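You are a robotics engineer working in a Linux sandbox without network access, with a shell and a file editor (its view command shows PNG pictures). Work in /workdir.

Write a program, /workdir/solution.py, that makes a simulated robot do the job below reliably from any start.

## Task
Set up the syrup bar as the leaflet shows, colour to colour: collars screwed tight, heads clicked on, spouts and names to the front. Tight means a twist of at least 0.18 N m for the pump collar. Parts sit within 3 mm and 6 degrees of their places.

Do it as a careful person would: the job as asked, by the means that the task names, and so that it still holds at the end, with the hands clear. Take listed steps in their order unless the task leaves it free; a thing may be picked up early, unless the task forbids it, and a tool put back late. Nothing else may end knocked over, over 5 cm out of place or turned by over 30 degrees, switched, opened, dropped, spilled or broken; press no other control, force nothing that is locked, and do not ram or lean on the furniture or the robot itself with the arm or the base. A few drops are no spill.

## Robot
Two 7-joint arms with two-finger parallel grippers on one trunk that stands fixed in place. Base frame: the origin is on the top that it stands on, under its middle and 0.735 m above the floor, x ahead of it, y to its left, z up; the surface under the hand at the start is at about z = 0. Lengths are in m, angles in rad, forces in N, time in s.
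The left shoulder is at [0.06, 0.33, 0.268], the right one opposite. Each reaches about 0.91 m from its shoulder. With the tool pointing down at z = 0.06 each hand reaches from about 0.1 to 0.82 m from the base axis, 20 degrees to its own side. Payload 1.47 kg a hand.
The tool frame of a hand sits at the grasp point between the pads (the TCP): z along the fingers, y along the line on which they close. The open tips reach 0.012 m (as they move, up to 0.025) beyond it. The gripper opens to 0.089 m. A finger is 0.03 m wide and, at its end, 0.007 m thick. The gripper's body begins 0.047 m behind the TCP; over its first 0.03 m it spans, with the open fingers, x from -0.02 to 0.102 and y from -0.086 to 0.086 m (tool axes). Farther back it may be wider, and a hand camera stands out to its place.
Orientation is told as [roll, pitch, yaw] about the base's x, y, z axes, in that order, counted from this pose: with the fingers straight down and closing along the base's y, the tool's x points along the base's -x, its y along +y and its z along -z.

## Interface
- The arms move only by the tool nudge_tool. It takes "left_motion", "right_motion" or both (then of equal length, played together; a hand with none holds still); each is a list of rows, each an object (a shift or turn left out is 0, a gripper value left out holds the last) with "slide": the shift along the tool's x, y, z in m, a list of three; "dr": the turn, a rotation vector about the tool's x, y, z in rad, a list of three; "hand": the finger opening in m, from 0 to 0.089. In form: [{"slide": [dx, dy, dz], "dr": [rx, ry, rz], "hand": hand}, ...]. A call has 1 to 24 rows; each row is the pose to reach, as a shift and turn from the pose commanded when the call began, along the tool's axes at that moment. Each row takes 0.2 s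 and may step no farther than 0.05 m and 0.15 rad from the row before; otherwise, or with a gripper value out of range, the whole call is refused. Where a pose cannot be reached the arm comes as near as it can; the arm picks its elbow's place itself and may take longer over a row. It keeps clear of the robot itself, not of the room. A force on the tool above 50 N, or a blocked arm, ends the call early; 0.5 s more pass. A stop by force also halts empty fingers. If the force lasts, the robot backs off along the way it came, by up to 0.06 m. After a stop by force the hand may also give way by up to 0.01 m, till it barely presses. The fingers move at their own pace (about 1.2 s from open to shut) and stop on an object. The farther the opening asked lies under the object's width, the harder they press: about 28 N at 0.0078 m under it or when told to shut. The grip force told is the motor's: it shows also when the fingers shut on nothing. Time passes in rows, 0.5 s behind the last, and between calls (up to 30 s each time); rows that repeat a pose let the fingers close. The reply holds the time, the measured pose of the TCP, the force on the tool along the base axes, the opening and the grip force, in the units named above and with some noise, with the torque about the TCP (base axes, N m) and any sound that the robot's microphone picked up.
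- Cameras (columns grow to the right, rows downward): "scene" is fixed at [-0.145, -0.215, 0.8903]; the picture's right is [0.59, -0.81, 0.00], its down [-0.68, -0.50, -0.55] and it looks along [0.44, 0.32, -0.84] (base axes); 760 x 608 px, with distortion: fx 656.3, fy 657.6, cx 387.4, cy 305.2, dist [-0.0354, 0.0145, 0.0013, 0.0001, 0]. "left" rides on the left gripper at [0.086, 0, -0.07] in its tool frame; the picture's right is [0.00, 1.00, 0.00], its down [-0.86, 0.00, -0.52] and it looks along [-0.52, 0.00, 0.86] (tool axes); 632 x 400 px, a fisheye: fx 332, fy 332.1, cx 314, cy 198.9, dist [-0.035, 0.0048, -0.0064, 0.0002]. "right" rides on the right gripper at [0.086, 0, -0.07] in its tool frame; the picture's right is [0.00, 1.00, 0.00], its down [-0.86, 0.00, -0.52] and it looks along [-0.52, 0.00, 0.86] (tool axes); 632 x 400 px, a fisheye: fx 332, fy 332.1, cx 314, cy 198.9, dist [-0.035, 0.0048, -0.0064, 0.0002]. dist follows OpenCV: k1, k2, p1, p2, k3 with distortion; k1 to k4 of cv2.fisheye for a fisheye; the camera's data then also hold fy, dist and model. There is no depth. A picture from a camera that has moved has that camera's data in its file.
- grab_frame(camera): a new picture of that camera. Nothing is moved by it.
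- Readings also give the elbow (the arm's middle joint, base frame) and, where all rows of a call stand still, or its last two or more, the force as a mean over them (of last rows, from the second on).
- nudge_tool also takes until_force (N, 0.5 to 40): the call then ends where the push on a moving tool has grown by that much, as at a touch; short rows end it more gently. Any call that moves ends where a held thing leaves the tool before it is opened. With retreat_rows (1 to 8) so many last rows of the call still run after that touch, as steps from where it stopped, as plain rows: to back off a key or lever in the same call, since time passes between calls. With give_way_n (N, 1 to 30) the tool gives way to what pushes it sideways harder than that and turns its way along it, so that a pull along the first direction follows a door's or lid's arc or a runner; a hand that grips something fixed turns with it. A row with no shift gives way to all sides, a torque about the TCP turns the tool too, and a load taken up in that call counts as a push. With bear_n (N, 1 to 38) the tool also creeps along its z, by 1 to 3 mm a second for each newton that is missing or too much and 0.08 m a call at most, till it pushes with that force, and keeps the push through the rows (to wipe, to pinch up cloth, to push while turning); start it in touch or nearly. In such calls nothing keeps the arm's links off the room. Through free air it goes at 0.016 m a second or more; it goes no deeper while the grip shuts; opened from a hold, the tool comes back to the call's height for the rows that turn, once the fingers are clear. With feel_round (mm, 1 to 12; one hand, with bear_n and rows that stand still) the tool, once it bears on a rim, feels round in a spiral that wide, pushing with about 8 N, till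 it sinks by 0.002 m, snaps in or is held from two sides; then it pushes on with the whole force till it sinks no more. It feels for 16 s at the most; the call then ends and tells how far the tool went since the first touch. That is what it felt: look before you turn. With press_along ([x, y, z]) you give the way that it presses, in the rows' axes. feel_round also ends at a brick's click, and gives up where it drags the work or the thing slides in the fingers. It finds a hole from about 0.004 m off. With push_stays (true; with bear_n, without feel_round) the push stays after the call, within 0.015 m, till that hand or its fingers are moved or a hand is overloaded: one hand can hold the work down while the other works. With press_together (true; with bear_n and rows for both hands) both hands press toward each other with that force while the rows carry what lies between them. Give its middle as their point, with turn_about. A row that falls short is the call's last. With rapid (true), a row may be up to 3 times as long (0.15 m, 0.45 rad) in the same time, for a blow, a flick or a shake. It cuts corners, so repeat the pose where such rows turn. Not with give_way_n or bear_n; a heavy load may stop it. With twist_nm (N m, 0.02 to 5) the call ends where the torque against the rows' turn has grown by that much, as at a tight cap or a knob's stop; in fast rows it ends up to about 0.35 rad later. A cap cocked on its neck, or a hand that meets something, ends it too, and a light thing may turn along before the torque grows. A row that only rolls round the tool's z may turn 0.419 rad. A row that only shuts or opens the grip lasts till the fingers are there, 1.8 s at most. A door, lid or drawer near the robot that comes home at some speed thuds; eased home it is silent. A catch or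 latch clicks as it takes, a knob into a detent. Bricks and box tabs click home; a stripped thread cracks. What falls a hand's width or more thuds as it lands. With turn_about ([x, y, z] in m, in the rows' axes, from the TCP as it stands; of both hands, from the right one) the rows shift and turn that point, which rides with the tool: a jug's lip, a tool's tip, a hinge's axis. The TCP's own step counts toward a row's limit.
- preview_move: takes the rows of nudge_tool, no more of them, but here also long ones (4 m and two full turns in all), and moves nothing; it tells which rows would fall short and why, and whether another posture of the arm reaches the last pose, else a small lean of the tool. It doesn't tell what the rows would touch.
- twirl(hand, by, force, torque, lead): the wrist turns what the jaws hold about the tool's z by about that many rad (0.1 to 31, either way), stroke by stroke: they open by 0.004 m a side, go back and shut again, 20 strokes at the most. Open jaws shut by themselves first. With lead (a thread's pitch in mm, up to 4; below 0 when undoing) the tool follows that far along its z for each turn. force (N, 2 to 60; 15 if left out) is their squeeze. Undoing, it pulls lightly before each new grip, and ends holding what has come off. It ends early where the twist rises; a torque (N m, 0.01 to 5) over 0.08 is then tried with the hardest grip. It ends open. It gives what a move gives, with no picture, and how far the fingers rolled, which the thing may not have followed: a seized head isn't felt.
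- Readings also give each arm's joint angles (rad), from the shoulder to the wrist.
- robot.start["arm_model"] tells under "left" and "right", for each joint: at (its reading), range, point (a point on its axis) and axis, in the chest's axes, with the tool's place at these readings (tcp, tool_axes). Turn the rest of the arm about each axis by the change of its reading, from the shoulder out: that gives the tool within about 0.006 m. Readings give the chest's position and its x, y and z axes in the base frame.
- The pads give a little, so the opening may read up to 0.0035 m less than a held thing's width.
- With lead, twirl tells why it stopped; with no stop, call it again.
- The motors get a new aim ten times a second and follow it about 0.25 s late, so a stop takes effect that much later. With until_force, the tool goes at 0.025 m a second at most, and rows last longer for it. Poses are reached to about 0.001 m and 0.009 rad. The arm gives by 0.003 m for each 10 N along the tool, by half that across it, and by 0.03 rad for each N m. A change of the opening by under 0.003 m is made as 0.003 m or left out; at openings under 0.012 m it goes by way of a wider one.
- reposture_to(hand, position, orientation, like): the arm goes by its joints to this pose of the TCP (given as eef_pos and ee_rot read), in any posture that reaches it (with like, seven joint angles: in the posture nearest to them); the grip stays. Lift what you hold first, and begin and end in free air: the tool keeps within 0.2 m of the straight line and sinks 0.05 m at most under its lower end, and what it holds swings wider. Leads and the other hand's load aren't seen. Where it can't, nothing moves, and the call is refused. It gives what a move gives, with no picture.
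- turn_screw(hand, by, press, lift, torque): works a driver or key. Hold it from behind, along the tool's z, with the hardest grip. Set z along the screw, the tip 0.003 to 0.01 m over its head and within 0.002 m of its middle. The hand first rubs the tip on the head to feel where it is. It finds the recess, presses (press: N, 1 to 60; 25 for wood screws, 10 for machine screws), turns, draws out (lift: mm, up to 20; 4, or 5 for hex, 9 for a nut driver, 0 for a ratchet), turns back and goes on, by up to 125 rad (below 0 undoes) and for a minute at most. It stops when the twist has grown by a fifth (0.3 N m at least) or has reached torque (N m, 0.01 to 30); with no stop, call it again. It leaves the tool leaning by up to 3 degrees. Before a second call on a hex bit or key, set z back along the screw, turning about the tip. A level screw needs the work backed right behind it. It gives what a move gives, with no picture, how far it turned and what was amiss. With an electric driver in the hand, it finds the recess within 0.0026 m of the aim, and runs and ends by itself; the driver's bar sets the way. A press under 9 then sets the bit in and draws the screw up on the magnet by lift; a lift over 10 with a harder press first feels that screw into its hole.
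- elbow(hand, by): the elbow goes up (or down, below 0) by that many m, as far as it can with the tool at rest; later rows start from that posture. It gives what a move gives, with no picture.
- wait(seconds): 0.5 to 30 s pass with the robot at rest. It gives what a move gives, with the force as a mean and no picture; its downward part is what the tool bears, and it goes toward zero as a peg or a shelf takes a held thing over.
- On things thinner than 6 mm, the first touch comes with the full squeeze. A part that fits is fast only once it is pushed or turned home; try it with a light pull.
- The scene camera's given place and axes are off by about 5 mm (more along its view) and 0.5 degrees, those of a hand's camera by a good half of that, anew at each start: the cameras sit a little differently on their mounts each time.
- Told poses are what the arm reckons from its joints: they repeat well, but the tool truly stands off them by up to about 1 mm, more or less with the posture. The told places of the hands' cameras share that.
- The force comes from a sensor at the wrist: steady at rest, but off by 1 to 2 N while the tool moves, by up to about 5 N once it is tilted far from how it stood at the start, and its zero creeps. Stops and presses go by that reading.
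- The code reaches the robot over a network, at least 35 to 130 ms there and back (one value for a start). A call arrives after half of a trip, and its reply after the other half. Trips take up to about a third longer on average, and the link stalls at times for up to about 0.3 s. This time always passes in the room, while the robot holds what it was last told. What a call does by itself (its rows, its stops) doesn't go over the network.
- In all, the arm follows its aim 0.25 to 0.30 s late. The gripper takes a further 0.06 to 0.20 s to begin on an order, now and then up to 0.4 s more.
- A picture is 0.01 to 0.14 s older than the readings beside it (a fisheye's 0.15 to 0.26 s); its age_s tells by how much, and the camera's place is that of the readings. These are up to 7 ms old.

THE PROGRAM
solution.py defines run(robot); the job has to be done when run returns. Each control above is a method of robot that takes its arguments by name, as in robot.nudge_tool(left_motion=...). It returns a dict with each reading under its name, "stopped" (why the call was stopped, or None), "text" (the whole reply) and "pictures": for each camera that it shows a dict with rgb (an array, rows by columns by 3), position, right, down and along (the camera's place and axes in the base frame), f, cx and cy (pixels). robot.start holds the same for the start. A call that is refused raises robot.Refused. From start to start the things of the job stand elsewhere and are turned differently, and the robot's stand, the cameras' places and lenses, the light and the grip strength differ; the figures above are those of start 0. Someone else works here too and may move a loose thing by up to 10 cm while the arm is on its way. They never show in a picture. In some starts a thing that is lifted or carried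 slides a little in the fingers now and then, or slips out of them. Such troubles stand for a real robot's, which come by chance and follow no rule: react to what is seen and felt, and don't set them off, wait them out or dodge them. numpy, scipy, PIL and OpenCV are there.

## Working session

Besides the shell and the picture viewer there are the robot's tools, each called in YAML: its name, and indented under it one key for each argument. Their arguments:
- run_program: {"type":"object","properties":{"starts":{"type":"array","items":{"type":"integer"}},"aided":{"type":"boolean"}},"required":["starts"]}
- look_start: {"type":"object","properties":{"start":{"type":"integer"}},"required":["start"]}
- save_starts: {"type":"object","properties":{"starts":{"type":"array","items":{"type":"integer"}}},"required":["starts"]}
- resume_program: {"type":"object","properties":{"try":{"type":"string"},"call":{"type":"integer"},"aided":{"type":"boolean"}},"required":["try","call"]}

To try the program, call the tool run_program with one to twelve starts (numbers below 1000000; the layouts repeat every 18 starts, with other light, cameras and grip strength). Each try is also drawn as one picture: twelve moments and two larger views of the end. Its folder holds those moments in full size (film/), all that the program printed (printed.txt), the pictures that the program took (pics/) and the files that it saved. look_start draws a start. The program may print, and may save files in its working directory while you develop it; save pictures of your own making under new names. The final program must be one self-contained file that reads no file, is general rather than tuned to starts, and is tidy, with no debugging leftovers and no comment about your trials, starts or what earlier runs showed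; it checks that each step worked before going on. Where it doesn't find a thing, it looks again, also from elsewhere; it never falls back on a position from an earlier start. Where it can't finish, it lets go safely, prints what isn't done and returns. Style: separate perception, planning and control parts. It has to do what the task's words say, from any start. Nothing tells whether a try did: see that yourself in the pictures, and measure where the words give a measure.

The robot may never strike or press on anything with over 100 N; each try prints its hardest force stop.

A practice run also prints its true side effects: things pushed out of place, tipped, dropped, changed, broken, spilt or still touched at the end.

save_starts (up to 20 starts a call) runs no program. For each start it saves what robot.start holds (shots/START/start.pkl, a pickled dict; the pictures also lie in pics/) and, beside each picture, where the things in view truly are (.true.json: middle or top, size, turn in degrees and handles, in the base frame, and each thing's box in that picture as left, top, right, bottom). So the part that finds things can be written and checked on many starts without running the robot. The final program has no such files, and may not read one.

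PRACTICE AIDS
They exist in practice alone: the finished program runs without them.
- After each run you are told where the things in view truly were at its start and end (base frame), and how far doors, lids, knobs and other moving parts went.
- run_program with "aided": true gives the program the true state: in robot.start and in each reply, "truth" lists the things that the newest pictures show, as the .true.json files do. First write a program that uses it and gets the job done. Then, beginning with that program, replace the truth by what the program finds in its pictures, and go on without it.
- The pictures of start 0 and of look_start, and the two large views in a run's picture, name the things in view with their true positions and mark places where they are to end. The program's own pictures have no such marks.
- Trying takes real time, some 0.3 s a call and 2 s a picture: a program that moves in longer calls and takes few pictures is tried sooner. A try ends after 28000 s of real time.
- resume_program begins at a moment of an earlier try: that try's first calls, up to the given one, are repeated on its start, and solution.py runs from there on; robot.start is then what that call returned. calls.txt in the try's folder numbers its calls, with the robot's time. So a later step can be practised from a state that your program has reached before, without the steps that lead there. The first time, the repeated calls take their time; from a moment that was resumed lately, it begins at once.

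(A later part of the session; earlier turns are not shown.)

```bash
cd /workdir && cat src/d_vision.py
```

```text
# ======================================================================================
# Perception: pictures, outlines of models in them, fits and searches
# ======================================================================================

def ramp(values, low, high):
    return np.clip((values - low) / (high - low), 0, 1)


# How much a pixel looks like a paint, from its logarithmic red/green, green/blue and brightness
# relative to the wood of the table.
PAINTS = {
    'red': lambda rg, gb, light: ramp(rg - 0.25 * np.maximum(gb, 0), 0.12, 0.28),
    'green': lambda rg, gb, light: ramp(np.minimum(0.75 * gb, 0) - rg, 0.14, 0.32),
    'yellow': lambda rg, gb, light: np.interp(gb - 1.5 * np.maximum(np.abs(rg) - 0.17, 0), (-0.2, 0.1, 0.3), (-0.6, 0, 1)),
    'black': lambda rg, gb, light: np.maximum(
        ramp(-gb, 0.14, 0.28) * ramp(-light, -0.2, 0.15) * ramp(-rg, -0.05, 0.08),
        ramp(-light, 0.65, 1.15) * ramp(-np.abs(rg + 0.08), -0.3, -0.2)),
    'white': lambda rg, gb, light: ramp(-gb, 0.1, 0.22) * ramp(light, -0.6, -0.3) * ramp(-np.abs(rg + 0.2), -0.3, -0.2),
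    'wood': lambda rg, gb, light: ramp(-np.hypot(1.5 * rg, gb), -0.25, -0.12),
    'walnut': lambda rg, gb, light: 2.5 * np.clip(0.5 * rg - light, -0.5, 1.2),
    'shade': lambda rg, gb, light: -2.5 * light,
    'any': lambda rg, gb, light: 0 * light,
}
CELL = 0.004
TABLE_GRID = np.stack(np.meshgrid(np.arange(240) * CELL - 0.1, np.arange(384) * CELL - 0.56, indexing='ij'), -1)
MOUNT_SLACK = (0.004, 0.004, 0.004, 0.01, 0.01, 0.01)
EDGES_PER_VIEW = 25      # more edge points of one thing in one view than this tell nothing new
PLAIN = 0.3              # the brightness of a face without a mark varies by less
SHOWN_ABOVE = {'card': HOLDER_TOP + 0.001, 'pump': RACK_TOP - 0.001}      # where they stand upright


class View:
    """A picture, its camera, and the parts of the robot that may hide things in it."""

    def __init__(self, picture, mount, robot_solids, fingertips=None):
        self.told = pose_of(picture['position'],
                            Rotation.from_matrix(np.column_stack(
                                [picture['right'], picture['down'], picture['along']])).as_matrix())
        self.mount, self.robot_solids, self.fingertips = mount, robot_solids, fingertips
        self.fisheye = picture.get('model') == 'fisheye'
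        self.focal = np.array([picture['f'], picture.get('fy', picture['f'])])
        self.centre = np.array([picture['cx'], picture['cy']])
        self.dist = np.array(picture.get('dist', np.zeros(5)), float)
        self.rgb = cv2.GaussianBlur(np.asarray(picture['rgb'], np.float32), (0, 0), 0.7)
        self.size = np.array(self.rgb.shape[1::-1])
        logs = np.log(self.rgb + 8)
        tones = np.dstack([logs[..., 0] - logs[..., 1], logs[..., 1] - logs[..., 2], logs[..., 1]])
        self.tones = tones - self.wood_tone(tones[::3, ::3].reshape(-1, 3))
        self.maps = {}

    @staticmethod
    def wood_tone(tones):
        wood = np.array([0.26, 0.37, 4.75], np.float32)
        for width in (0.16, 0.12, 0.1):
            near = tones[(length(tones[:, :2] - wood[:2]) < width) & (tones[:, 2] > 4.0)]
            if len(near) > 300:
                wood = np.median(near, axis=0)
        return wood

    @property
    def pose(self):
        return self.told @ self.mount

    def paint(self, name):
        if name not in self.maps:
            self.maps[name] = PAINTS[name](*np.moveaxis(self.tones, 2, 0)).astype(np.float32)
        return self.maps[name]

    def project(self, points):
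        """Pixels of points; those behind or far beside the camera land well outside the picture."""
        pose, k = self.pose, self.dist
        local = (points - pose[:3, 3]) @ pose[:3, :3]
        radius = length(local[..., :2])[..., None] + 1e-12
        angle = np.arctan2(radius, local[..., 2:])
        if self.fisheye:
            t = angle ** 2
            flat = local[..., :2] / radius * angle * (1 + t * (k[0] + t * (k[1] + t * (k[2] + t * k[3]))))
        else:
            flat = local[..., :2] / radius * np.tan(np.minimum(angle, 1.0))
            t = (flat ** 2).sum(-1, keepdims=True)
            flat = (flat * (1 + t * (k[0] + t * (k[1] + t * k[4])) + 2 * (flat @ k[[3, 2]])[..., None])
                    + t * k[[3, 2]])
        return self.centre + self.focal * np.where(angle < 1.05, flat, 3.0)

    def on_level(self, pixels, height):
        """Where the lines of sight of pixels meet a level plane."""
        undistort = cv2.fisheye.undistortPoints if self.fisheye else cv2.undistortPoints
        flat = undistort(((pixels - self.centre) / self.focal).reshape(-1, 1, 2), np.eye(3), self.dist)[:, 0]
        rays = np.column_stack([flat, np.ones(len(flat))]) @ self.pose[:3, :3].T
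        return self.pose[:3, 3] + rays * (height - self.pose[2, 3]) / np.minimum(rays[:, 2:], -1e-3)

    def shows(self, pixels):
        return np.all((pixels > 3) & (pixels < self.size - 4), axis=-1)

    def sample(self, image, pixels):
        """Values of an image at a two-dimensional array of pixels."""
        return cv2.remap(image, pixels.astype(np.float32), None, cv2.INTER_LINEAR, borderMode=cv2.BORDER_REPLICATE)


class Outline:
    """The points of a thing's silhouette that should show as edges in a view."""

    def __init__(self, thing, pose, view, scenery, spacing=3.0):
        eye, above = view.pose[:3, 3], SHOWN_ABOVE.get(thing.kind, -1) if tilt_of(pose) < 0.5 else -1
        traces = {k: self.trace(carry(pose, solid.corners), eye, spacing / view.focal[0], solid.least_points)
                  for k, solid in enumerate(thing.solids) if solid.paint}
        points, outward = (np.vstack(part) for part in zip(*traces.values()))
        source = np.concatenate([[k] * len(trace[0]) for k, trace in traces.items()])
        paints = np.array([str(solid.paint) for solid in thing.solids])[source]
        outward *= length(points - eye)[:, None] / view.focal[0]
        own = Obstacles([(solid, pose) for solid in thing.solids])
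        free = self.unhidden(own, eye, points + 1.5 * outward, paints, source) & (points[:, 2] > above)
        self.whole = max(free.sum(), 1)
        free &= view.shows(view.project(points))
        for step in (0.0, 3.0, -3.0):
            free[free] = self.unhidden(scenery, eye, (points + step * outward)[free], paints[free])
        self.view, self.points, self.paints = view, points[free], paints[free]
        self.close = ramp(-length(self.points - eye), -0.25, -0.19)      # from near by, an edge of any colour tells
        self.pixels = view.project(self.points)
        self.slopes = np.stack([view.project(self.points + 1e-4 * axis) - self.pixels
                                for axis in np.eye(3)], -1) / 1e-4
        tangents = np.einsum('nij,nj->ni', self.slopes, np.cross(self.points - eye, outward[free]))
        self.normals = unit(tangents[:, ::-1] * [1, -1])

    @staticmethod
    def trace(corners, eye, spacing, least):
        """Points round a convex body as seen from the eye, and the way out from it at each."""
        ahead = unit(corners.mean(0) - eye)
        across = unit(np.cross(ahead, [0.1, 0.9, 0.4]))
        local = (corners - eye) @ np.column_stack([across, np.cross(ahead, across), ahead])
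        flat = local[:, :2] / np.maximum(local[:, 2:], 0.01)
        ring = corners[cv2.convexHull(flat.astype(np.float32), returnPoints=False)[:, 0]]
        ring = np.vstack([ring, ring[:1]])
        rays = unit(ring - eye)
        run = np.concatenate([[0], np.cumsum(length(np.diff(rays, axis=0)))])
        count = int(np.clip(run[-1] / spacing, least, 150))
        marks = (np.arange(count) + 0.5) * run[-1] / count
        side = np.searchsorted(run, marks) - 1
        points = np.column_stack([np.interp(marks, run, ring[:, i]) for i in range(3)])
        return points, unit(np.cross(rays[side + 1], rays[side]))

    @staticmethod
    def unhidden(obstacles, eye, points, paints, source=None):
        """Nothing stands before the points, and what lies behind them has another paint."""
        if not obstacles.solids:
            return np.ones(len(points), bool)
        entry = obstacles.entries(eye, points)
        if source is not None:
            entry[np.arange(len(points)), source] = np.inf
        first = entry.min(1)
        behind = np.array([str(solid.paint) for solid in obstacles.solids])[entry.argmin(1)]
        alike = (behind == paints) | (behind == 'finger') & (paints == 'black')
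        return np.isinf(first) | ((1 - first) * length(points - eye) < 0.004) & ~alike

    def contrast(self, pixels, width=2.0):
        """How much more each point's paint shows inside than outside; pixels is (points, tries, 2)."""
        result = np.zeros(pixels.shape[:2])
        for name in set(self.paints):
            mine, image = self.paints == name, self.view.paint(name)
            step = width * self.normals[mine, None]
            result[mine] = self.view.sample(image, pixels[mine] - step) - self.view.sample(image, pixels[mine] + step)
        return np.clip(result, -0.5, 1)

    def edges(self, reach):
        """How far out from each point its edge lies in the picture (pixels), and how clearly."""
        steps = np.arange(-reach - 1, reach + 1.25, 0.5)
        line = self.pixels[:, None] + steps[:, None] * self.normals[:, None]
        tangents = self.normals[:, None, ::-1] * [1, -1]
        colours = sum(self.view.sample(self.view.rgb, line + k * tangents) for k in (-1, 0, 1)) / 3
        change = length(colours[:, 2:] - colours[:, :-2])
        peaks = (change[:, 1:-1] >= change[:, :-2]) & (change[:, 1:-1] > change[:, 2:])
        clear = (ramp(change[:, 1:-1] / (length(colours[:, 2:-2]) + 30), 0.01, 0.07)
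                 * np.maximum(self.contrast(line[:, 2:-2]), 0.4 * self.close[:, None] * (reach <= 3)) * peaks)
        best = (clear * change[:, 1:-1] ** 0.5 * np.exp(-0.5 * (steps[2:-2] / reach) ** 2)).argmax(1)
        rows = np.arange(len(best))
        before, top, after = (change[rows, best + k] for k in range(3))
        between = (after - before) / np.maximum(2 * (2 * top - before - after), 1e-6)
        return steps[best + 2] + 0.5 * np.clip(between, -0.5, 0.5), clear[rows, best]

    def effect(self, frame):
        """Pixels that the points move outward for shifts along and turns about the axes of a frame."""
        pull = np.einsum('ni,nij->nj', self.normals, self.slopes)
        return np.hstack([pull @ frame[:3, :3], np.cross(self.points - frame[:3, 3], pull) @ frame[:3, :3]])


def scenery_for(thing, view, things):
    if thing is not None and thing is view.fingertips:
        return Obstacles([])
    return Obstacles(view.robot_solids + [placed for other in things if other is not thing for placed in other.placed()])


def adjust(movable, views, things, slack, mounts=(), reaches=(6, 4, 3, 2, 2), pivot=None):
    """Moves things, and camera mounts, until the outlines lie on the edges in the views.

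    slack: how far a thing may be off along and about its own origin's base axes (six numbers).
    With a pivot, the things move as one body, along and about the axes of that pose.
    """
    bodies = [[thing] for thing in movable] if pivot is None else [movable]
    spread = np.array(list(slack) * len(bodies) + list(MOUNT_SLACK) * len(mounts)) + 1e-9
    moved = np.zeros(len(spread))
    sights = [(k, thing, view) for k, body in enumerate(bodies) for thing in body for view in views]
    sights += [(None, view.fingertips, view) for view in views if mounts and view.fingertips]
    for reach in reaches:
        frames = [pose_of(body[0].pose[:3, 3]) if pivot is None else pivot for body in bodies]
        rows, misses, weights = [], [], []
        for k, thing, view in sights:
            outline = Outline(thing, thing.pose, view, scenery_for(thing, view, things))
            if len(outline.points) < 8:
                continue
            row = np.zeros((len(outline.points), len(spread)))
            if k is not None:
                row[:, 6 * k:6 * k + 6] = outline.effect(frames[k])
            for m, mount in enumerate(mounts, len(bodies)):
                if view.mount is mount:
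                    row[:, 6 * m:6 * m + 6] = -outline.effect(view.pose)
            miss, clear = outline.edges(reach)
            rows.append(row * spread)
            misses.append(miss)
            weights.append(clear * min(1.0, EDGES_PER_VIEW / len(miss)))
        if not rows:
            return
        rows, misses, weights = np.vstack(rows), np.concatenate(misses), np.concatenate(weights)
        step = np.zeros(len(spread))
        for scale in np.geomspace(reach, reach / 4, 5):
            weighted = rows.T * weights / (1 + ((misses - rows @ step) / scale) ** 2) ** 2
            step = np.linalg.solve(weighted @ rows + np.eye(len(step)), weighted @ misses - moved)
        moved += step
        changes = [pose_of(*np.split(part, 2)) for part in (step * spread).reshape(-1, 6)]
        for body, frame, change in zip(bodies, frames, changes):
            for thing in body:
                thing.pose = frame @ change @ inverse(frame) @ thing.pose
        for mount, change in zip(mounts, changes[len(bodies):]):
            mount[:] = mount @ change


def support(thing, views, things):
    """The share of a thing's outline that shows as it should, and how many whole outlines were in view."""
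    shown = seen = 0.0
    for view in views:
        outline = Outline(thing, thing.pose, view, scenery_for(thing, view, things))
        if len(outline.points):
            shown += outline.edges(2)[1].sum() / outline.whole
            seen += len(outline.points) / outline.whole
    return shown / max(seen, 1e-6), seen


def pattern(thing, pose, views, things):
    """How much the brightness varies over a thing's mark if it has this pose; PLAIN if no view shows the mark."""
    mark, spreads = MARKS[thing.kind], []
    points = carry(pose, mark.points)
    for view in views:
        eye, pixels = view.pose[:3, 3], view.project(points)
        seen = view.shows(pixels) & np.all(scenery_for(thing, view, things).entries(eye, points) > 0.98, axis=1)
        if seen.mean() > 0.6 and unit(eye - points.mean(0)) @ pose[:3, :3] @ mark.normal > 0.3:
            light = view.sample(view.tones[..., 2], pixels[None, seen])
            spreads.append(np.ptp(np.percentile(light, (12, 88))))
    return np.median(spreads or [PLAIN])


def top_view(views, things, paint, height):
    """The paint on a level over the table, averaged over the views, and how many views see each cell.

    Cells that known things hide, or behind which they show that paint, are not seen.
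    """
    points = np.dstack([TABLE_GRID, np.full(TABLE_GRID.shape[:2], height)])
    sparse = points[1::3, 1::3]
    total, count = np.zeros((2, *points.shape[:2]), np.float32)
    for view in views:
        pixels, scenery = view.project(points), scenery_for(None, view, things)
        limits = [np.inf if solid.paint == paint else 0.99 for solid in scenery.solids]
        clear = view.shows(pixels[1::3, 1::3])
        clear[clear] = np.all(scenery.entries(view.pose[:3, 3], sparse[clear]) >= limits, axis=1)
        seen = view.shows(pixels) & clear.repeat(3, 0).repeat(3, 1)
        total += seen * np.clip(view.sample(view.paint(paint), pixels), 0, 1)
        count += seen
    return total / np.maximum(count, 1), count


def footprint_filter(solids, rest):
    """A filter for top views: positive under the solids in this rest, negative on a rim round them."""
    shapes = [carry(rest, solid.corners)[:, 1::-1] for solid in solids]
    half = int(np.abs(np.vstack(shapes)).max() / CELL) + 7
    under = np.zeros((2 * half + 1, 2 * half + 1), np.uint8)
    for corners in shapes:
        cv2.fillConvexPoly(under, cv2.convexHull(np.round(corners / CELL + half).astype(np.int32)), 1)
    rim = cv2.dilate(under, np.ones((11, 11))) - cv2.dilate(under, np.ones((3, 3)))
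    return under / under.sum() - rim / rim.sum()


def guesses(thing, views, things, rests, allowed, most=5):
    """Yields poses for each spot at which the top view shows the thing's first paint in about its shape."""
    solids = [solid for solid in thing.solids if solid.paint == thing.solids[0].paint]
    paint, count = top_view(views, things, solids[0].paint, carry(rests[0], solids[0].corners)[:, 2].mean())
    paint *= count / (count + 1)
    scores = np.array([cv2.filter2D(paint, -1, footprint_filter(solids, rest)) for rest in rests]) * allowed
    least = max(0.04, 0.3 * scores.max())
    for _ in range(most):
        _, i, j = np.unravel_index(scores.argmax(), scores.shape)
        here = scores[:, max(i - 2, 0):i + 3, max(j - 2, 0):j + 3].max((1, 2))
        if here.max() < least:
            return
        yield [shifted(rests[k], (*TABLE_GRID[i, j], 0)) for k in np.argsort(-here)[:8] if here[k] > 0.6 * here.max()]
        scores[:, length(TABLE_GRID - TABLE_GRID[i, j]) < 0.045] = 0


def blobs(thing, views, things, heights, allowed, most=4):
    """Yields the points at which the views agree on a thing's first paint that no known thing accounts for."""
    spread, scores = length(thing.solids[0].half) / 2 / CELL, []
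    for height in heights:
        paint, count = top_view(views, things, thing.solids[0].paint, height)
        near, wide = (cv2.GaussianBlur(paint ** 2 * count / (count + 1), (0, 0), k * spread) for k in (1, 4))
        scores.append(near - wide)
    scores = np.array(scores) * allowed
    for _ in range(most):
        level, i, j = np.unravel_index(scores.argmax(), scores.shape)
        thing.score = scores.max()  #D
        if scores.max() < 0.04:
            return
        yield np.array([*TABLE_GRID[i, j], heights[level]])
        scores[:, length(TABLE_GRID - TABLE_GRID[i, j]) < 0.07] = 0


def best_match(thing, views, things, poses, span=0.02, axes=np.eye(3)[:2]):
    """The pose, near one of those given, whose outline has the best contrast in the views; and its score."""
    steps = np.linspace(-span, span, 17)
    shifts = np.stack(np.meshgrid(steps, steps, indexing='ij'), -1).reshape(-1, 2) @ axes
    sceneries = [scenery_for(thing, view, things) for view in views]
    best = 0.0, None
    for pose in poses:
        total, seen = np.zeros((17, 17)), 0.0
        for view, scenery in zip(views, sceneries):
            if not view.shows(view.project(carry(pose, thing.solids[0].corners))).any():
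                continue
            scale = view.focal[0] / apart(view.pose, pose)
            outline = Outline(thing, pose, view, scenery, max(3.0, span * scale / 4))
            if len(outline.points):
                pixels = outline.pixels[:, None] + (outline.slopes @ shifts.T).transpose(0, 2, 1)
                score = outline.contrast(pixels, max(2.0, span * scale / 8)).sum(0).reshape(17, 17) / outline.whole
                total += 0.8 * cv2.dilate(score, np.ones((3, 3))) + 0.2 * score
                seen += len(outline.points) / outline.whole
        total *= 1 - 0.1 * length(shifts).reshape(17, 17) / span
        if total.max() / (seen + 0.3) > best[0]:
            best = total.max() / (seen + 0.3), shifted(pose, shifts[total.argmax()])
    return best


def find_wall(views, things, facing):
    """The pose of the wall that ends the table in about this direction, or None."""
    wood, count = top_view(views, things, 'wood', 0.0)
    known = cv2.erode((count > 0).astype(np.uint8), np.ones((5, 5))) > 0
    slope = np.dstack(np.gradient(cv2.GaussianBlur(wood, (0, 0), 1)))[known]
    best = 0.15 / CELL, None
    for angle in facing + np.radians(np.arange(-15, 15.5, 0.5)):
        normal = np.array([np.cos(angle), np.sin(angle)])
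        cells = np.maximum(TABLE_GRID[known] @ normal / CELL, 0).round().astype(int)
        drop = np.convolve(np.bincount(cells, -slope @ normal), np.ones(5), 'same')
        drop[:int(0.5 / CELL)] = 0
        if drop.max() > best[0]:
            best = drop.max(), flat_pose(*(normal * drop.argmax() * CELL), angle - np.pi / 2)
    return best[1]
```

```bash
cd /workdir && cat src/e_scene.py
```

```text
# ======================================================================================
# Perception: what is known about the room
# ======================================================================================

def turns(count, period, origin=(0, 0, 0)):
    return [flat_pose(0, 0, k * period / count) @ pose_of(origin) for k in range(count)]


def facing_robot(pose):
    return pose @ flat_pose(0, 0, np.pi * (pose[:3, 1] @ pose[:3, 3] < 0))


# How things stand before they are picked up, in the order in which they are looked for.
RESTS = {'caddy': turns(72, 2 * np.pi, (0, -POCKET_Y, 0)), 'bottle': turns(6, np.pi / 2),
         'card': turns(18, np.pi, HOLDER_FLOOR * UP), 'head': turns(24, 2 * np.pi),
         'pump': turns(1, 0, RACK_TOP * UP), 'collar': turns(1, 0)}
# How parts come to lie when they have fallen: turns about their z, then about x, then about y (degrees).
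FALLS = {'bottle': [(0, 90, 0), (0, 65, 0), (0, 115, 0), (0, 30, 0), (0, 180, 0)],
         'pump': [(0, tilt, 0) for tilt in (85, 102, 65, 40, 125)],
         'collar': [(0, 90, 0), (0, 40, 0)],
         'head': [(0, 180, 0), (77, 83, 0), (-77, 83, 0)],
         'card': [(0, 90, 0), (0, 65, 0), (0, 90, 25), (0, 25, 0), (0, 90, 65)]}
ANY_WAY = (0.006, 0.006, 0.006, 0.15, 0.15, 0.15)
ON_ITS_FOOT = (0.006, 0.006, 0, 0, 0, 0.15)
NEARLY_KNOWN = (0.003, 0.003, 0, 0, 0, 0.08)
IN_ITS_ROW = (0.003, 0.003, 0, 0, 0, 0)
ON_ITS_SEAT = (0.002, 0.002, 0.003, 0, 0, 0.15)
HELD_FAST = (0.0006, 0.0005, 0.0005, 0, 0, 0)
SLIPPED = (0.003, 0.0005, 0.003, 0.005, 0.1, 0)
TWISTING = {'head': 0.05, 'card': 0.01}     # how far these may turn between the pads unnoticed
RECOGNISED, STILL_THERE = 0.4, 0.28      # the shares of an outline that have to show


class Scene:
    """The things in the room. Those that are not found, or are in a hand, have no pose."""

    def __init__(self):
        self.leaflet, self.caddy, self.rack, self.holder = map(Thing, ('leaflet', 'caddy', 'rack', 'holder'))
        self.walls = {facing: Thing('wall') for facing in (0, np.pi / 2, -np.pi / 2)}
        self.parts = {kind: {colour: Thing(kind, colour) for colour in COLOURS} for kind in SEAT_HEIGHTS}
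        self.loose = [self.caddy] + [part for kind in list(RESTS)[1:] for part in self.parts[kind].values()]
        self.fixtures = [self.leaflet, self.rack, self.holder, *self.walls.values()]
        self.stands = {'pump': self.rack, 'card': self.holder}
        self.last_seen = {}
        self.upset = set()  # parts that may have fallen over
        self.homes = {}     # where things stood before a hand slid them
        self.snags = []     # tool poses on the way to which the present step has gone wrong

    @property
    def things(self):
        return self.loose + self.fixtures + self.snags

    def others(self, thing):
        return [each for each in self.things if each is not thing]

    def supports(self, part):
        return [self.parts[kind][part.colour] for kind in BENEATH[part.kind]] or [self.caddy]

    def seat(self, part):
        """Where a part belongs: squared to the caddy, and in line with the parts beneath it."""
        seat, beneath = seat_of(part.kind, part.colour, self.caddy.pose), self.supports(part)[0]
        if beneath is not self.caddy:
            seat[:2, 3] = beneath.pose[:2, 3]
        return seat

    def is_seated(self, thing):
        return (thing.kind in SEAT_HEIGHTS and thing.pose is not None and self.caddy.pose is not None
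                and apart(thing.pose, seat_of(thing.kind, thing.colour, self.caddy.pose)) < 0.012)

    def lose(self, *things):
        """Forgets where things are; with the caddy, also where the parts in it are."""
        if self.caddy in things:
            things += tuple(filter(self.is_seated, self.loose))
        for thing in things:
            if thing.pose is not None:
                self.last_seen[thing], thing.pose = thing.pose, None

    def missing(self):
        return [thing for thing in self.loose if thing.pose is None]

    def find_room(self, views):
        if self.leaflet.pose is None:
            anchors = itertools.product(np.arange(0.38, 0.63, 0.08), np.arange(-0.2, 0.3, 0.08),
                                        np.radians(np.arange(-114, -65, 4)))
            self.leaflet.pose = best_match(self.leaflet, views, [], [flat_pose(*anchor) for anchor in anchors], 0.048)[1]
        if self.leaflet.pose is not None:
            adjust([self.leaflet], [view for view in views if view.fisheye], [], (0.02, 0.02, 0, 0, 0, 0.1), reaches=(8, 4))
        for facing, wall in self.walls.items():
            wall.pose = find_wall(views, [self.leaflet], facing)

    def free_cells(self):
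        """The cells of the table on which a thing that is not yet found may stand."""
        cells = np.insert(TABLE_GRID[1::3, 1::3], 2, 0.015, axis=2)
        solid = [thing for thing in self.things if thing not in self.stands.values()]
        free = ((obstacles_of(solid).distance(cells) > 0.004)
                & (obstacles_of(self.walls.values()).distance(cells) > 0.02)
                & (gaps_between(cells, 0, FEET) > 0) & (cells[..., 0] > 0))
        return free.repeat(3, 0).repeat(3, 1)

    def find(self, thing, views, least=RECOGNISED):
        """Looks for a thing all over the table, where it was last seen and where it belongs."""
        thing.pose, best = None, (0.0, None)
        spots = list(guesses(thing, views, self.things, RESTS[thing.kind], self.free_cells()))
        if thing in self.last_seen:
            spots.append([self.last_seen[thing]])
            if self.caddy.pose is not None:
                spots.append([seat_of(thing.kind, thing.colour, self.caddy.pose)])
        for poses in spots:
            thing.pose = best_match(thing, views, self.things, poses, 0.016)[1]
            if thing.pose is not None:
                adjust([thing], views, self.things, ON_ITS_FOOT, reaches=(5, 3, 2))
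                share, seen = support(thing, views, self.things)
                thing.score = share, seen  #D
                if share > least and seen > 0.5 and share * seen / (seen + 1) > best[0]:
                    best = share * seen / (seen + 1), thing.pose
        thing.pose = best[1]
        if thing.pose is not None and thing.kind in self.stands:
            self.place_stand(thing.kind)

    def landing_spots(self, part, views):
        """Yields the points, near the table or near something on it, at which a fallen part may lie."""
        heights = np.array([0.005, 0.02, 0.035, 0.055, 0.09, 0.115, 0.135, 0.175])
        cells = np.array([np.insert(TABLE_GRID[1::3, 1::3], 2, height, axis=2) for height in heights])
        bearers = obstacles_of(thing for thing in self.things if thing.kind not in ('wall', 'leaflet'))
        allowed = ((np.minimum(bearers.distance(cells), cells[..., 2]) < length(part.solids[0].half) + 0.01)
                   & (obstacles_of(self.walls.values()).distance(cells) > 0)
                   & (gaps_between(cells, 0, MAST_BALLS) > 0) & (cells[..., 0] > -0.03))
        return blobs(part, views, self.things, heights, allowed.repeat(3, 1).repeat(3, 2))

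    def recognise(self, part, spot, views):
        """Finds a part near a spot, however it lies, in close views from several sides."""
        heights = np.arange(max(spot[2] - 0.04, 0.002), spot[2] + 0.04, 0.006)
        spot = next(blobs(part, views, self.things, heights, length(TABLE_GRID - spot[:2]) < 0.05), spot)
        falls = [pose_of(turn=Rotation.from_euler('zxy', fall, degrees=True).as_matrix()) for fall in FALLS[part.kind]]
        rests = [RESTS[part.kind][0]] + [raised(fall, -carry(fall, part.corners)[:, 2].min()) for fall in falls]
        best = RECOGNISED, None
        for rest, (slack, weight) in itertools.product(rests, ((ON_ITS_FOOT, 1.0), (ANY_WAY, 0.9))):
            poses = [turn @ rest for turn in turns(36, 2 * np.pi)]
            poses = [shifted(pose, (spot - (pose @ part.solids[0].frame)[:3, 3]) * np.sign(slack[:3])) for pose in poses]
            part.pose = best_match(part, views, self.things, poses, 0.024)[1]
            if part.pose is not None:
                adjust([part], views, self.things, slack, reaches=(12, 9, 6, 4, 3, 2), pivot=pose_of(spot))
                share, seen = support(part, views, self.things)
                DBG.tried(part, share, seen)  #D
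                if weight * share * seen / (seen + 0.2) > best[0]:
                    best = weight * share * seen / (seen + 0.2), part.pose
        part.pose = best[1]
        part.score = best[0]  #D
        if part.pose is not None:
            self.read_mark(part, views)

    def read_mark(self, part, views):
        """Settles which way round a card or a collar is; where the views don't tell, it stays as believed."""
        if part.kind in MARKS:
            poses = [part.pose] + [part.pose @ flip for flip in MARKS[part.kind].flips]
            DBG.say('marks', part, np.round([pattern(part, pose, views, self.things) for pose in poses], 2))  #D
            part.pose = max(poses, key=lambda pose: pattern(part, pose, views, self.things))

    def place_stand(self, kind):
        """The rack and the holder stand under their rows of three. Cards face the robot, square to their row."""
        stand = self.stands[kind]
        row = [part for part in self.parts[kind].values()
               if part.pose is not None and np.allclose(part.pose[2], RESTS[kind][0][2], atol=0.001)]
        spots = np.array([part.pose[:2, 3] for part in row])
        if len(row) == 3 and abs(cdist(spots, spots).max() - 2 * PITCH[kind]) < 0.015:
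            along = np.linalg.svd(spots - spots.mean(0))[2][0]
            stand.pose = facing_robot(flat_pose(*spots.mean(0), np.arctan2(along[1], along[0])))
        for card in row if kind == 'card' else ():
            in_row = stand.pose is not None and abs((inverse(stand.pose) @ card.pose)[1, 3]) < 0.008
            card.pose = pose_of(card.pose[:3, 3], stand.pose[:3, :3]) if in_row else facing_robot(card.pose)

    def survey(self, views, mounts):
        """Finds what is missing, then fits all things and the cameras' mounts together; twice over."""
        for least in (0.7 * RECOGNISED, RECOGNISED):
            for thing in self.loose:
                if thing.pose is None or support(thing, views, self.things)[0] < 0.5:
                    self.find(thing, views, least)
            adjust([thing for thing in self.loose if thing.pose is not None], views, self.things, ON_ITS_FOOT, mounts)
            for kind in self.stands:
                self.place_stand(kind)

    def refit(self, body, views, slack=None):
        """Fits things that stand together to close views; tells whether the newest view still shows them."""
        before = [thing.pose for thing in body]
        slack = slack or (IN_ITS_ROW if body[0].kind == 'card' else NEARLY_KNOWN)
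        adjust(body, views, self.things, slack, reaches=(9, 6, 4, 3, 2, 2), pivot=pose_of(body[0].pose[:3, 3]))
        shares, seen = np.array([support(thing, views[-1:], self.things) for thing in body]).T
        DBG.fit(body, views, shares, seen)  #D
        if seen.max() > 0.25 and shares @ seen > STILL_THERE * seen.sum():
            return True
        for thing, pose in zip(body, before):
            thing.pose = pose
        return seen.max() <= 0.25

    def gone(self, things, views):
        """Those of the things that the views should show well and don't."""
        lost = []
        for thing in things:
            before = thing.pose
            adjust([thing], views, self.things, NEARLY_KNOWN, reaches=(6, 3))
            share, seen = support(thing, views, self.things)
            thing.pose = before
            if seen > 0.6 and share < 0.5 * STILL_THERE:
                lost.append(thing)
        return lost

    def fit_held(self, part, pads, views, slack, twisting):
        slack = slack[:5] + (twisting * TWISTING.get(part.kind, 0),)
        adjust([part], views, self.things, slack, reaches=(4, 3, 2, 2), pivot=pads)

    def track_held(self, hold, tool, view):
        """Refines a held part's pose; returns the share of its outline that the hand's view confirms."""
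        part = Thing(hold.part.kind, hold.part.colour, tool @ hold.in_hand, held=True)
        self.fit_held(part, tool @ hold.pads(), [view], HELD_FAST, 1)
        outline = Outline(part, part.pose, view, scenery_for(part, view, self.things))
        ends = np.abs(outline.normals[:, 0]) < 0.85       # the edges along the fingers stay when it slips
        agreement = 0.0
        if ends.any():
            miss, clear = outline.edges(3)
            agreement = np.mean(((np.abs(miss) < 1.8) & (clear > 0.3))[ends])
        DBG.fit([part], [view], [agreement], [0], 'held')  #D
        view.robot_solids = view.robot_solids + part.placed()
        hold.in_hand = inverse(tool) @ part.pose
        return agreement

    def locate_held(self, hold, tool, views):
        """Finds a part anew that may have slid, swung and twisted between the pads; tells whether it is seen."""
        part, pads = Thing(hold.part.kind, hold.part.colour, held=True), hold.pads()
        slips = [tool @ raised(pads, 0.01) @ pose_of(turn=(0, swing, twist)) @ inverse(pads) @ hold.in_hand
                 for swing in np.linspace(-0.6, 0.6, 21)
                 for twist in (np.linspace(-0.3, 0.3, 5) if part.kind in TWISTING else [0])]
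        part.pose = best_match(part, views, self.things, slips, 0.02, tool[:3, [0, 2]].T)[1]
        if part.pose is None:
            return False
        for _ in range(2):
            self.fit_held(part, tool @ pads, views, SLIPPED, 5)
        DBG.fit([part], views, *[support(part, [view], self.things)[:1] for view in (views[0], views[-1])], 'shown')  #D
        if support(part, views, self.things)[0] < STILL_THERE:
            return False
        if hold.part in self.upset and part.kind == 'card':
            self.read_mark(part, views)
        hold.in_hand = inverse(tool) @ part.pose
        return True
```

```bash
cd /workdir && cat src/f_planning.py
```

```text
# ======================================================================================
# Planning: grasps, clearances and paths
# ======================================================================================

class Grip(NamedTuple):
    pinch: tuple        # in the part's frame
    pad: tuple          # the same point in the tool's frame
    floor: float        # the fingertips stay above this height of the part
    width: float
    opening: float
    squeeze: float      # the opening asked for to hold it
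    yaws: tuple         # of the tool about the pinch
    leans: tuple        # of the tool about the closing line, best first; below 0 lowers the camera
    fits: tuple         # the yaws at which the part fits its seat
    entry: float = 0.0  # height above its seat at which it may first touch
    force: float = 0.0  # with which it is set on its seat
    proud: float = 0.0  # how far above its seat it rests until it is fastened
    spare: float = 0.0  # how much higher still it may be let go
    end: tuple = (0, 0, 0)      # turns all this about the pinch, to take another end than the top


ROUND = tuple(np.arange(12) * np.pi / 6)
SQUARE = ROUND[::3]
ACROSS = (np.pi / 2, -np.pi / 2)
ABOUT_ACROSS = tuple(np.outer((1, 0.8, 1.2), ACROSS).flat)
UPRIGHT = (0, -0.25, 0.25, -0.45)
GRIPS = {
    'bottle': Grip((0, 0, 0.078), (0, 0, 0.009), 0.05, 0.0495, 0.076, 0.0, SQUARE, UPRIGHT + (0.45, -0.65, 0.65),
                   SQUARE, entry=0.026, force=6, spare=0.012),
    'pump': Grip((0, 0, 0.011), (0, 0, 0.019), 0.0045, 0.0147, 0.035, 0.0, ROUND, UPRIGHT,
                 ROUND, entry=0.108, force=5, spare=0.012),
    'collar': Grip((0, 0, 0.009), (0, 0, 0.017), 0.002, 0.037, 0.056, 0.0, ROUND, UPRIGHT,
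                   ROUND, entry=0.057, force=4, proud=0.006, spare=0.006),
    'head': Grip((0, 0, 0.021), (0, 0, 0.007), 0.003, 0.0255, 0.045, 0.0, ABOUT_ACROSS, UPRIGHT,
                 (0,), entry=0.013, force=11, proud=0.006, spare=0.0025),
    'card': Grip((0, 0, 0.038), (-0.006, 0, 0.0155), 0.02, 0.052, 0.064, 0.048, ACROSS[:1],
                 (-0.55, -0.47, -0.65, -0.4, -0.8), (0,), entry=0.016, force=4, spare=0.008),
    'caddy': Grip((0, -0.0328, 0.025), (0, 0, 0.017), 0.018, 0.0485, 0.066, 0.0, (0, np.pi), UPRIGHT[:3], (0,)),
    'rack': Grip((0, 0, 0.116), (0, 0, 0.006), 0.09, 0.044, 0.066, 0.0, (0, np.pi), UPRIGHT, (0,)),
}


def end_grip(kind, middle, cover, depth, end=(0, np.pi, 0), **changes):
    """A grip from any side that leaves the other end of a part free for the other hand.

    The fingers cover the part from its end to this far beyond the middle, and their tips pass its axis by the depth.
    """
    leans = (0, *np.outer((1, 0.9, 1.1, 0.8, 1.2, 0.7, 1.3, 0.55, 0.2), ACROSS).flat)
    return GRIPS[kind]._replace(pinch=(0, 0, middle), floor=middle - cover, leans=leans, fits=(), end=end, **changes,
                                pad=(0, 0, fingertip(changes.get('width', GRIPS[kind].width)) - depth))


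# The grips by which a fallen part goes from the table, and from hand to hand, to its seat.
RESCUES = {
    'bottle': (GRIPS['bottle'], end_grip('bottle', 0.06, -0.005, 0.014)),
    'pump': (GRIPS['pump']._replace(yaws=SQUARE), end_grip('pump', 0, -0.003, 0.006, width=0.0164, yaws=SQUARE)),
    'collar': (GRIPS['collar']._replace(yaws=SQUARE), end_grip('collar', 0.009, 0.007, 0.007, yaws=SQUARE)),
    'head': (GRIPS['head']._replace(floor=0.013),
             end_grip('head', 0.01, 0, 0.006, width=0.021, opening=0.034, yaws=SQUARE + (0.23, -0.23, 2.91, -2.91))),
    'card': (GRIPS['card'], *[end_grip('card', 0.023, cover, 0.002, (0, turn, 0), yaws=ACROSS, width=width,
                                       opening=width + 0.009, squeeze=width - 0.004)
                              for cover in (-0.006, 0.012) for turn, width in zip(SQUARE, (0.052, 0.046) * 2)]),
}
OVER_ALL = 0.215        # nothing on the table but the leaflet is this high
ROOMY = 0.015           # more clearance than this earns nothing
SWEEP = np.array([0.5, 0.5, 0.3, 0.3, 0.2, 0.2, 0.08])      # about how far a radian of each joint moves the hand
DETOURS = np.random.default_rng(0).normal(size=(80, 7)) * [0.4, 0.4, 0, 0.5, 0.2, 0.4, 1.0]


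def tool_down(x, y, z, yaw, lean=0.0):
    return flat_pose(x, y, yaw, z) @ pose_of(turn=TOOL_DOWN) @ pose_of(turn=(0, lean, 0))


def lowest_fingertip(tool, gap):
    return carry(tool, [(x, y * (gap / 2 + 0.007), fingertip(gap)) for x in (-0.015, 0.015) for y in (-1, 1)])[:, 2].min()


def grasps_of(grip):
    """Tool poses in a part's frame, each with a price for being less handy."""
    for yaw, (rank, lean) in itertools.product(grip.yaws, enumerate(grip.leans)):
        tool = tool_down(*grip.pinch, yaw, lean) @ inverse(pose_of(grip.pad))
        tool = raised(tool, max(grip.floor - lowest_fingertip(tool, grip.width), 0))
        yield turn_about(grip.pinch, grip.end) @ tool, 0.25 * rank


def gripped(kind, seen, grasp):
    """The pose in the tool's frame of a part that was seen there, once the pads have centred and squared it."""
    in_hand = pose_of(seen[:3, 3], grasp[:3, :3].T) if kind == 'bottle' else seen
    return shifted(in_hand, (carry(seen, GRIPS[kind].pinch) * [1, 0, 1]) - carry(in_hand, GRIPS[kind].pinch))


def upright_lean(in_hand):
    """The lean of the tool, within bounds, at which a held part is upright."""
    return np.clip(np.arctan2(in_hand[0, 2], -in_hand[2, 2]), -0.55, 0.55)


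def finger_balls(gap):
    tip = fingertip(gap)
    return [(x, sign * (gap / 2 + out), tip - back, radius) for sign in (-1, 1)
            for xs, out, back, radius in (((-0.011, 0, 0.011), 0.004, 0.0045, 0.0045), ((-0.011, 0.011), 0.004, 0.014, 0.005),
                                          ((-0.007, 0.007), 0.008, 0.028, 0.009), ((-0.007, 0.007), 0.008, 0.043, 0.009),
                                          ((0,), 0.019, 0.064, 0.017), ((0,), 0.022, 0.085, 0.02))
            for x in xs]


def load_balls(thing, in_hand):
    """Balls in the tool's frame that cover a held part."""
    balls = []
    for solid in thing.solids:
        radius = length(solid.half[:2]) if solid.corner < solid.half[0] else solid.half[0]
        balls += [(*carry(in_hand @ solid.frame, (0, 0, z)), radius)
                  for z in np.linspace(-1, 1, 5) * max(solid.half[2] - radius / 2, 0)]
    return balls


def headroom(tool, balls):
    """How far the tool has to rise for the balls that ride on it to pass over everything."""
    balls = np.vstack([LINK_BALLS[LINK_BALLS[:, 0] == TOOL, 1:], balls])
    return OVER_ALL - (carry(tool, balls[:, :3])[:, 2] - balls[:, 3]).min()


def column(tool, balls):
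    """Tool poses on the way straight up from this one to where it can travel."""
    rise = max(headroom(tool, balls), 0.04)
    return [raised(tool, share * rise) for share in (0, 0.08, 0.2, 0.4, 0.7, 1)]


def other(side):
    return SIDES[1 - SIDES.index(side)]


def high_posture(side, heading, radius, height, roll=0.0):
    """A posture with the tool pointing down; the heading counts outward from straight ahead."""
    heading = -MIRROR[side] * heading
    x, y = SHOULDER[side][:2] + radius * np.array([np.cos(heading), np.sin(heading)])
    return postures_for(side, [tool_down(x, y, height, heading + np.pi - MIRROR[side] * roll)])[0][0]


PARKS = {side: [high_posture(side, heading, *fold) for heading in (0.8, 1.3, 0.3, 1.8, 2.3, 2.8, -0.2)
                for fold in ((0.3, 0.42), (0.42, 0.42), (0.3, 0.42, 1.5), (0.2, 0.42, 1.5), (0.42, 0.55))]
         for side in SIDES}


def gaps_between(middles, radii, balls):
    """For balls at an array of places, the gap to the nearest of a list of fixed balls."""
    return (cdist(middles.reshape(-1, 3), balls[:, :3]) - balls[:, 3]).min(1).reshape(middles.shape[:-1]) - radii


def body_room(gap):
    """What a gap between parts of the robot is worth: the robot itself keeps them 1 to 3 cm apart."""
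    return 0.6 * (gap - 0.014)


class Space:
    """The room that one arm has among the things, the mast and the other arm."""

    def __init__(self, side, things, riding, idle=None, idle_riding=tuple(finger_balls(WIDE_OPEN))):
        """riding: balls of the fingers and their load; idle: the other arm's posture, if it is settled."""
        self.side, self.riding = side, riding
        self.obstacles = obstacles_of(things)
        balls = np.column_stack(arm_balls(other(side), np.zeros(7) if idle is None else idle, idle_riding))
        self.bodies = np.vstack([balls[:6] if idle is None else balls, MAST_BALLS])
        self.snags = [thing.pose for thing in things if (thing.kind, thing.colour) == ('snag', side)]
        self.links = np.concatenate([LINK_BALLS[:, 0], np.full(len(riding), TOOL + 1)])

    def from_bodies(self, postures):
        middles, radii = arm_balls(self.side, postures, self.riding)
        return body_room(gaps_between(middles, radii, self.bodies)[:, self.links >= 2].min(1))

    def clearance(self, postures, floor=0.0):
        """The least gap round the arm at each posture. Down at the table the hand needs less room."""
        middles, radii = arm_balls(self.side, postures, self.riding)
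        low, far, fingers = self.links <= 2, self.links >= 5, self.links > TOOL
        things = np.minimum(self.obstacles.distance(middles), middles[..., 2] - floor) - radii
        things -= np.select([self.links < TOOL, self.links == TOOL], [0.01, 0.002], 0.0)
        if not floor:
            things[:, self.links == TOOL] *= 1.6
            things[:, fingers] = 4 * (self.obstacles.distance(middles[:, fingers]) - radii[fingers])
        itself = body_room(length(middles[:, far, None] - middles[:, None, low]) - radii[far, None] - radii[low])
        return np.min([things[:, self.links > 2].min(1), itself.min((1, 2)), self.from_bodies(postures)], axis=0)

    def rate(self, columns):
        """For lists of tool poses: the postures along each and its price, which is inf where it is not clear."""
        columns = np.asarray(columns)
        joints, valid = postures_for(self.side, columns.reshape(-1, 4, 4))
        joints, valid = joints.reshape(*columns.shape[:2], 7), valid.reshape(columns.shape[:2]).all(1)
        valid &= np.abs(np.diff(joints, axis=1)).max((1, 2), initial=0) < 1.0
        gap = np.full(len(columns), -1.0)
        if valid.any():
            gap[valid] = self.clearance(joints[valid].reshape(-1, 7)).reshape(valid.sum(), -1).min(1)
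        price = (2 * (1 - np.minimum(gap / ROOMY, 1)) + 2 * (np.abs(joints[..., 6]).max(1) / 2.85) ** 6
                 + ramp(joints[..., 3].max(1), 2.9, 3.15) + 0.6 * ramp(-joints[..., 3].min(1), -1.9, -0.7)
                 + ramp(np.abs(joints[..., 4]).max(1), 0.8, 2.0)
                 + sum(1.5 * ramp(-np.abs((columns[:, 0] - snag) * [1, 1, 1, 10]).max((1, 2)), -0.8, 0)
                       for snag in self.snags))
        return joints, np.where(gap > 0, price, np.inf)

    def path(self, start, goal):
        """Postures that lead from start to goal high over the table, or None."""
        floor = OVER_ALL - 0.02
        at_ends = self.clearance(np.array([start, goal]), floor).min() - 0.003
        routes = [[goal]]
        for radius, height in ((0.42, 0.42), (0.3, 0.42), (0.2, 0.42), (0.2, 0.32), (0.3, 0.5), (0.16, 0.5),
                               (0.55, 0.38)):
            bent = high_posture(self.side, 0, radius, height) * [0, 1, 1, 1, 1, 1, 0]
            leave, arrive = (bent + end * [1, 0, 0, 0, 0, 0, 1] for end in (start, goal))
            routes += [[(leave + arrive) / 2, goal], [leave, goal], [arrive, goal], [leave, arrive, goal]]
        detours = (start + goal) / 2 + DETOURS
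        routes += [[via, goal] for via in detours[in_range(detours)] if tool_at(self.side, via)[2, 2] < -0.8]
        for needed, route in itertools.product((ROOMY, 0.005), routes):
            legs = list(zip([start] + route, route))
            swept = np.vstack([np.linspace(a, b, 2 + int(np.abs(b - a) @ SWEEP / 0.012)) for a, b in legs])
            if self.clearance(swept, floor).min() >= min(needed, at_ends):
                return [stop for a, b in legs for stop in np.linspace(a, b, 2 + int(np.abs(b - a)[:6].max()))[1:]]
        return None


def parks_for(side, postures, things, riding, idle):
    """Postures of the other arm that leave room for these of this arm, the best first."""
    parks = [idle] + list(itertools.compress(PARKS[other(side)], Space(
        other(side), things, finger_balls(WIDE_OPEN)).clearance(np.array(PARKS[other(side)])) > ROOMY))
    room = np.minimum([Space(side, [], riding, park).from_bodies(postures).min() for park in parks], 0.03).round(3)
    return [parks[k] for k in np.argsort(-room, kind='stable') if room[k] > 0]


def plan_travel(side, postures, things, riding, now):
    """Paths for the other arm to make way and for this arm to reach the last of the postures, or None."""
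    idle = other(side)
    aside = Space(idle, things, finger_balls(WIDE_OPEN), now[side], riding)
    for park in parks_for(side, postures, things, riding, now[idle]):
        away = [] if park is now[idle] else aside.path(now[idle], park)
        there = None if away is None else Space(side, things, riding, park).path(now[side], postures[-1])
        if there:
            return away, there
    return None


class Reach(NamedTuple):
    price: float
    side: str
    choice: int             # which of the tool poses on offer
    postures: np.ndarray    # from the tool pose up to where the arm travels


def reaches(tools, things, fingers, loads=None, sides=SIDES):
    """The ways to get to any of the tool poses from above, the cheapest first; loads has balls for each pose."""
    columns, found = [column(tool, fingers + load) for tool, load in zip(tools, loads or itertools.repeat([]))], []
    for side in sides:
        postures, prices = Space(side, things, fingers).rate(columns)
        found += [Reach(prices[k], side, k, postures[k]) for k in np.flatnonzero(np.isfinite(prices))]
    return sorted(found, key=lambda reach: reach.price)


def has_room(reach, things, fingers, now):
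    return bool(parks_for(reach.side, reach.postures, things, fingers, now[other(reach.side)]))


class Transfer(NamedTuple):
    price: float
    thing: Thing
    grip: Grip
    grasp: np.ndarray       # the tool's pose in the thing's frame
    pick: Reach
    put: Reach = None


def plan_transfer(thing, goal, things, now):
    """The best grasp with which one arm can both take a thing and set it at the goal, or None."""
    grip = GRIPS[thing.kind]
    things, fingers = [each for each in things if each is not thing], finger_balls(grip.opening)
    grasps, handiness = zip(*grasps_of(grip))
    loads = [load_balls(thing, inverse(grasp)) for grasp in grasps] if thing.kind in SEAT_HEIGHTS else None
    picks, puts = (reaches([pose @ grasp for grasp in grasps], things, fingers, loads) for pose in (thing.pose, goal))
    turned = np.array([[flat_pose(0, 0, fit) @ grasp for fit in grip.fits] for grasp in grasps])
    alike = (np.abs(turned[:, :, None] - np.array(grasps)).max((3, 4)) < 1e-6).any(1)
    pairs = [Transfer(pick.price + put.price + handiness[pick.choice], thing, grip, grasps[pick.choice], pick, put)
             for pick in picks for put in puts if pick.side == put.side and alike[pick.choice, put.choice]]
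    return next((pair for pair in sorted(pairs, key=lambda pair: pair.price)
                 if has_room(pair.pick, things, fingers, now) and has_room(pair.put, things, fingers, now)), None)


def plan_put(part, in_hand, seat, things, side, now):
    """The way to bring a held part to its seat, its choice being one of the yaws that fit; or None."""
    grip = GRIPS[part.kind]
    fingers, loads = finger_balls(grip.opening), [load_balls(part, in_hand)] * len(grip.fits)
    ways = reaches([seat @ flat_pose(0, 0, fit) @ inverse(in_hand) for fit in grip.fits], things, fingers, loads, [side])
    return next((way for way in ways if has_room(way, things, fingers, now)), None)


def plan_press(seat, things, now):
    """The way to press a head on to this seat with shut fingers, or None; and the tool's pose once it is home."""
    tools, fingers = [seat @ tool_down(0, 0, HEAD_TOP + fingertip(0), yaw) for yaw in ROUND], finger_balls(0)
    way = min((way for way in reaches(tools, things, fingers) if has_room(way, things, fingers, now)),
              key=lambda way: way.price + 0.2 * np.abs(way.postures[0] - now[way.side]).max(), default=None)
    return way, way and tools[way.choice]


def with_rolls(postures):
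    """The postures, and those through which the wrist may roll from the first."""
    return np.vstack([[[*postures[0][:6], roll] for roll in np.linspace(-3, 3, 21)], postures])


def can_twirl(side, posture, things, idle):
    space = Space(side, things, finger_balls(GRIPS['collar'].opening), idle)
    return tool_at(side, posture)[2, 2] < -0.999 and space.clearance(with_rolls([posture])).min() > 0.002


def plan_twirl(collar, things, now):
    """An upright grasp of a seated collar, where possible with room for the wrist to roll all round; or None."""
    things, fingers = [each for each in things if each is not collar], finger_balls(GRIPS['collar'].opening)
    grasps = [grasp for grasp, price in grasps_of(GRIPS['collar']) if not price]
    ways = reaches([collar.pose @ grasp for grasp in grasps], things, fingers)
    rolling = [way._replace(postures=with_rolls(way.postures)) for way in ways if can_twirl(way.side, way.postures[0], things, None)]
    return next((Transfer(way.price, collar, GRIPS['collar'], grasps[way.choice], way) for way in rolling + ways
                 if has_room(way, things, fingers, now)), None)


def fitting_price(part, caddy, fixtures, now):
    """How awkward a part is to fit as the last of its kind, with the caddy at this pose."""
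    fitted = [Thing(kind, colour, seat_of(kind, colour, caddy)) for kind in KINDS[:KINDS.index(part.kind) + 1]
              for colour in COLOURS if (kind, colour) != (part.kind, part.colour)]
    things = [Thing('caddy', None, caddy), *fitted, *fixtures]
    transfer = plan_transfer(part, seat_of(part.kind, part.colour, caddy), things, now)
    return transfer.price if transfer else np.inf


def slides_of(thing, home, things, distances, angles):
    """Yields the poses round its home to which a thing can be slid without touching anything, each with a price."""
    obstacles = obstacles_of(each for each in things if each is not thing)
    rim = np.array(list(itertools.product(np.linspace(-1, 1, 21), np.linspace(-1, 1, 9), (0.2, 1)))) * thing.corners.max(0)
    for distance, angle in itertools.product(distances, angles):
        for heading in np.arange(12 if distance else 1) * np.pi / 6:
            goal = shifted(home, distance * np.array([np.cos(heading), np.sin(heading), 0])) @ flat_pose(0, 0, angle)
            swept = np.vstack(np.linspace(carry(thing.pose, rim), carry(goal, rim), 4)[1:])
            gaps = obstacles.distance(swept), gaps_between(swept * [1, 1, 0], 0, FEET), swept[:, 0] - 0.02
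            if np.min(gaps) > 0.012:
                yield goal, 10 * distance + abs(angle)


def plan_slide(scene, thing, now, price_at, distances, angles, bearable=2.3):
    """The transfer and goal of the slide that makes the cards easiest to fit and hems in no other part, or None.

    price_at(part, pose) is how awkward a part is to fit with the slid thing at that pose.
    """
    waiting = [part for part in scene.loose[1:] if part.pose is not None and not scene.is_seated(part)]

    def card_price(pose):
        return max((price_at(part, pose) for part in waiting if part.kind == 'card'), default=0.0)

    def hems_in(pose):
        return any(np.isinf(price_at(part, pose)) for part in waiting if apart(part.pose, pose) < 0.25)

    if thing.pose is None or scene.caddy.pose is None:
        return None
    standing = np.inf if hems_in(thing.pose) else card_price(thing.pose)
    if standing < bearable:
        return None
    slides = slides_of(thing, scene.homes.get(thing, thing.pose), scene.things, distances, angles)
    offers = [(card_price(goal), effort, goal) for goal, effort in slides]
    for price, _, goal in sorted(offers, key=lambda offer: offer[0] + offer[1])[:16]:
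        transfer = price < standing - 0.6 and plan_transfer(thing, goal, scene.things, now)
        if transfer and not hems_in(goal):
            return transfer, goal
    return None


def plan_caddy_slide(scene, now):
    """A small slide of the empty caddy if its card slots are hard to reach, or a wider one if nothing else helps."""
    def price_at(part, pose):
        price = fitting_price(part, pose, scene.fixtures, now)
        if part.kind != 'card' or price < 2:
            return price
        without_rack = [thing for thing in scene.fixtures if thing is not scene.rack]
        return min(price, 0.7 + fitting_price(part, pose, without_rack, now))

    return (plan_slide(scene, scene.caddy, now, price_at, (0, 0.044), (0, -0.23, 0.23, -0.45, 0.45))
            or plan_slide(scene, scene.caddy, now, price_at, (0.044, 0.09, 0.14), (0, -0.45, 0.45, -0.9, 0.9), np.inf))


def plan_rack_slide(scene, now):
    """A slide of the empty rack, if it stands in the way of the hand that brings the cards."""
    def price_at(part, pose):
        fixtures = [Thing('rack', None, pose) if thing is scene.rack else thing for thing in scene.fixtures]
        return fitting_price(part, scene.caddy.pose, fixtures, now)

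    return plan_slide(scene, scene.rack, now, price_at, (0.04, 0.08, 0.12, 0.17), (0,))


def plan_rack_return(scene, now):
    rack, home = scene.rack, scene.homes.get(scene.rack)
    transfer = home is not None and apart(rack.pose, home) > 0.02 and plan_transfer(rack, home, scene.things, now)
    return transfer and (transfer, home)
```

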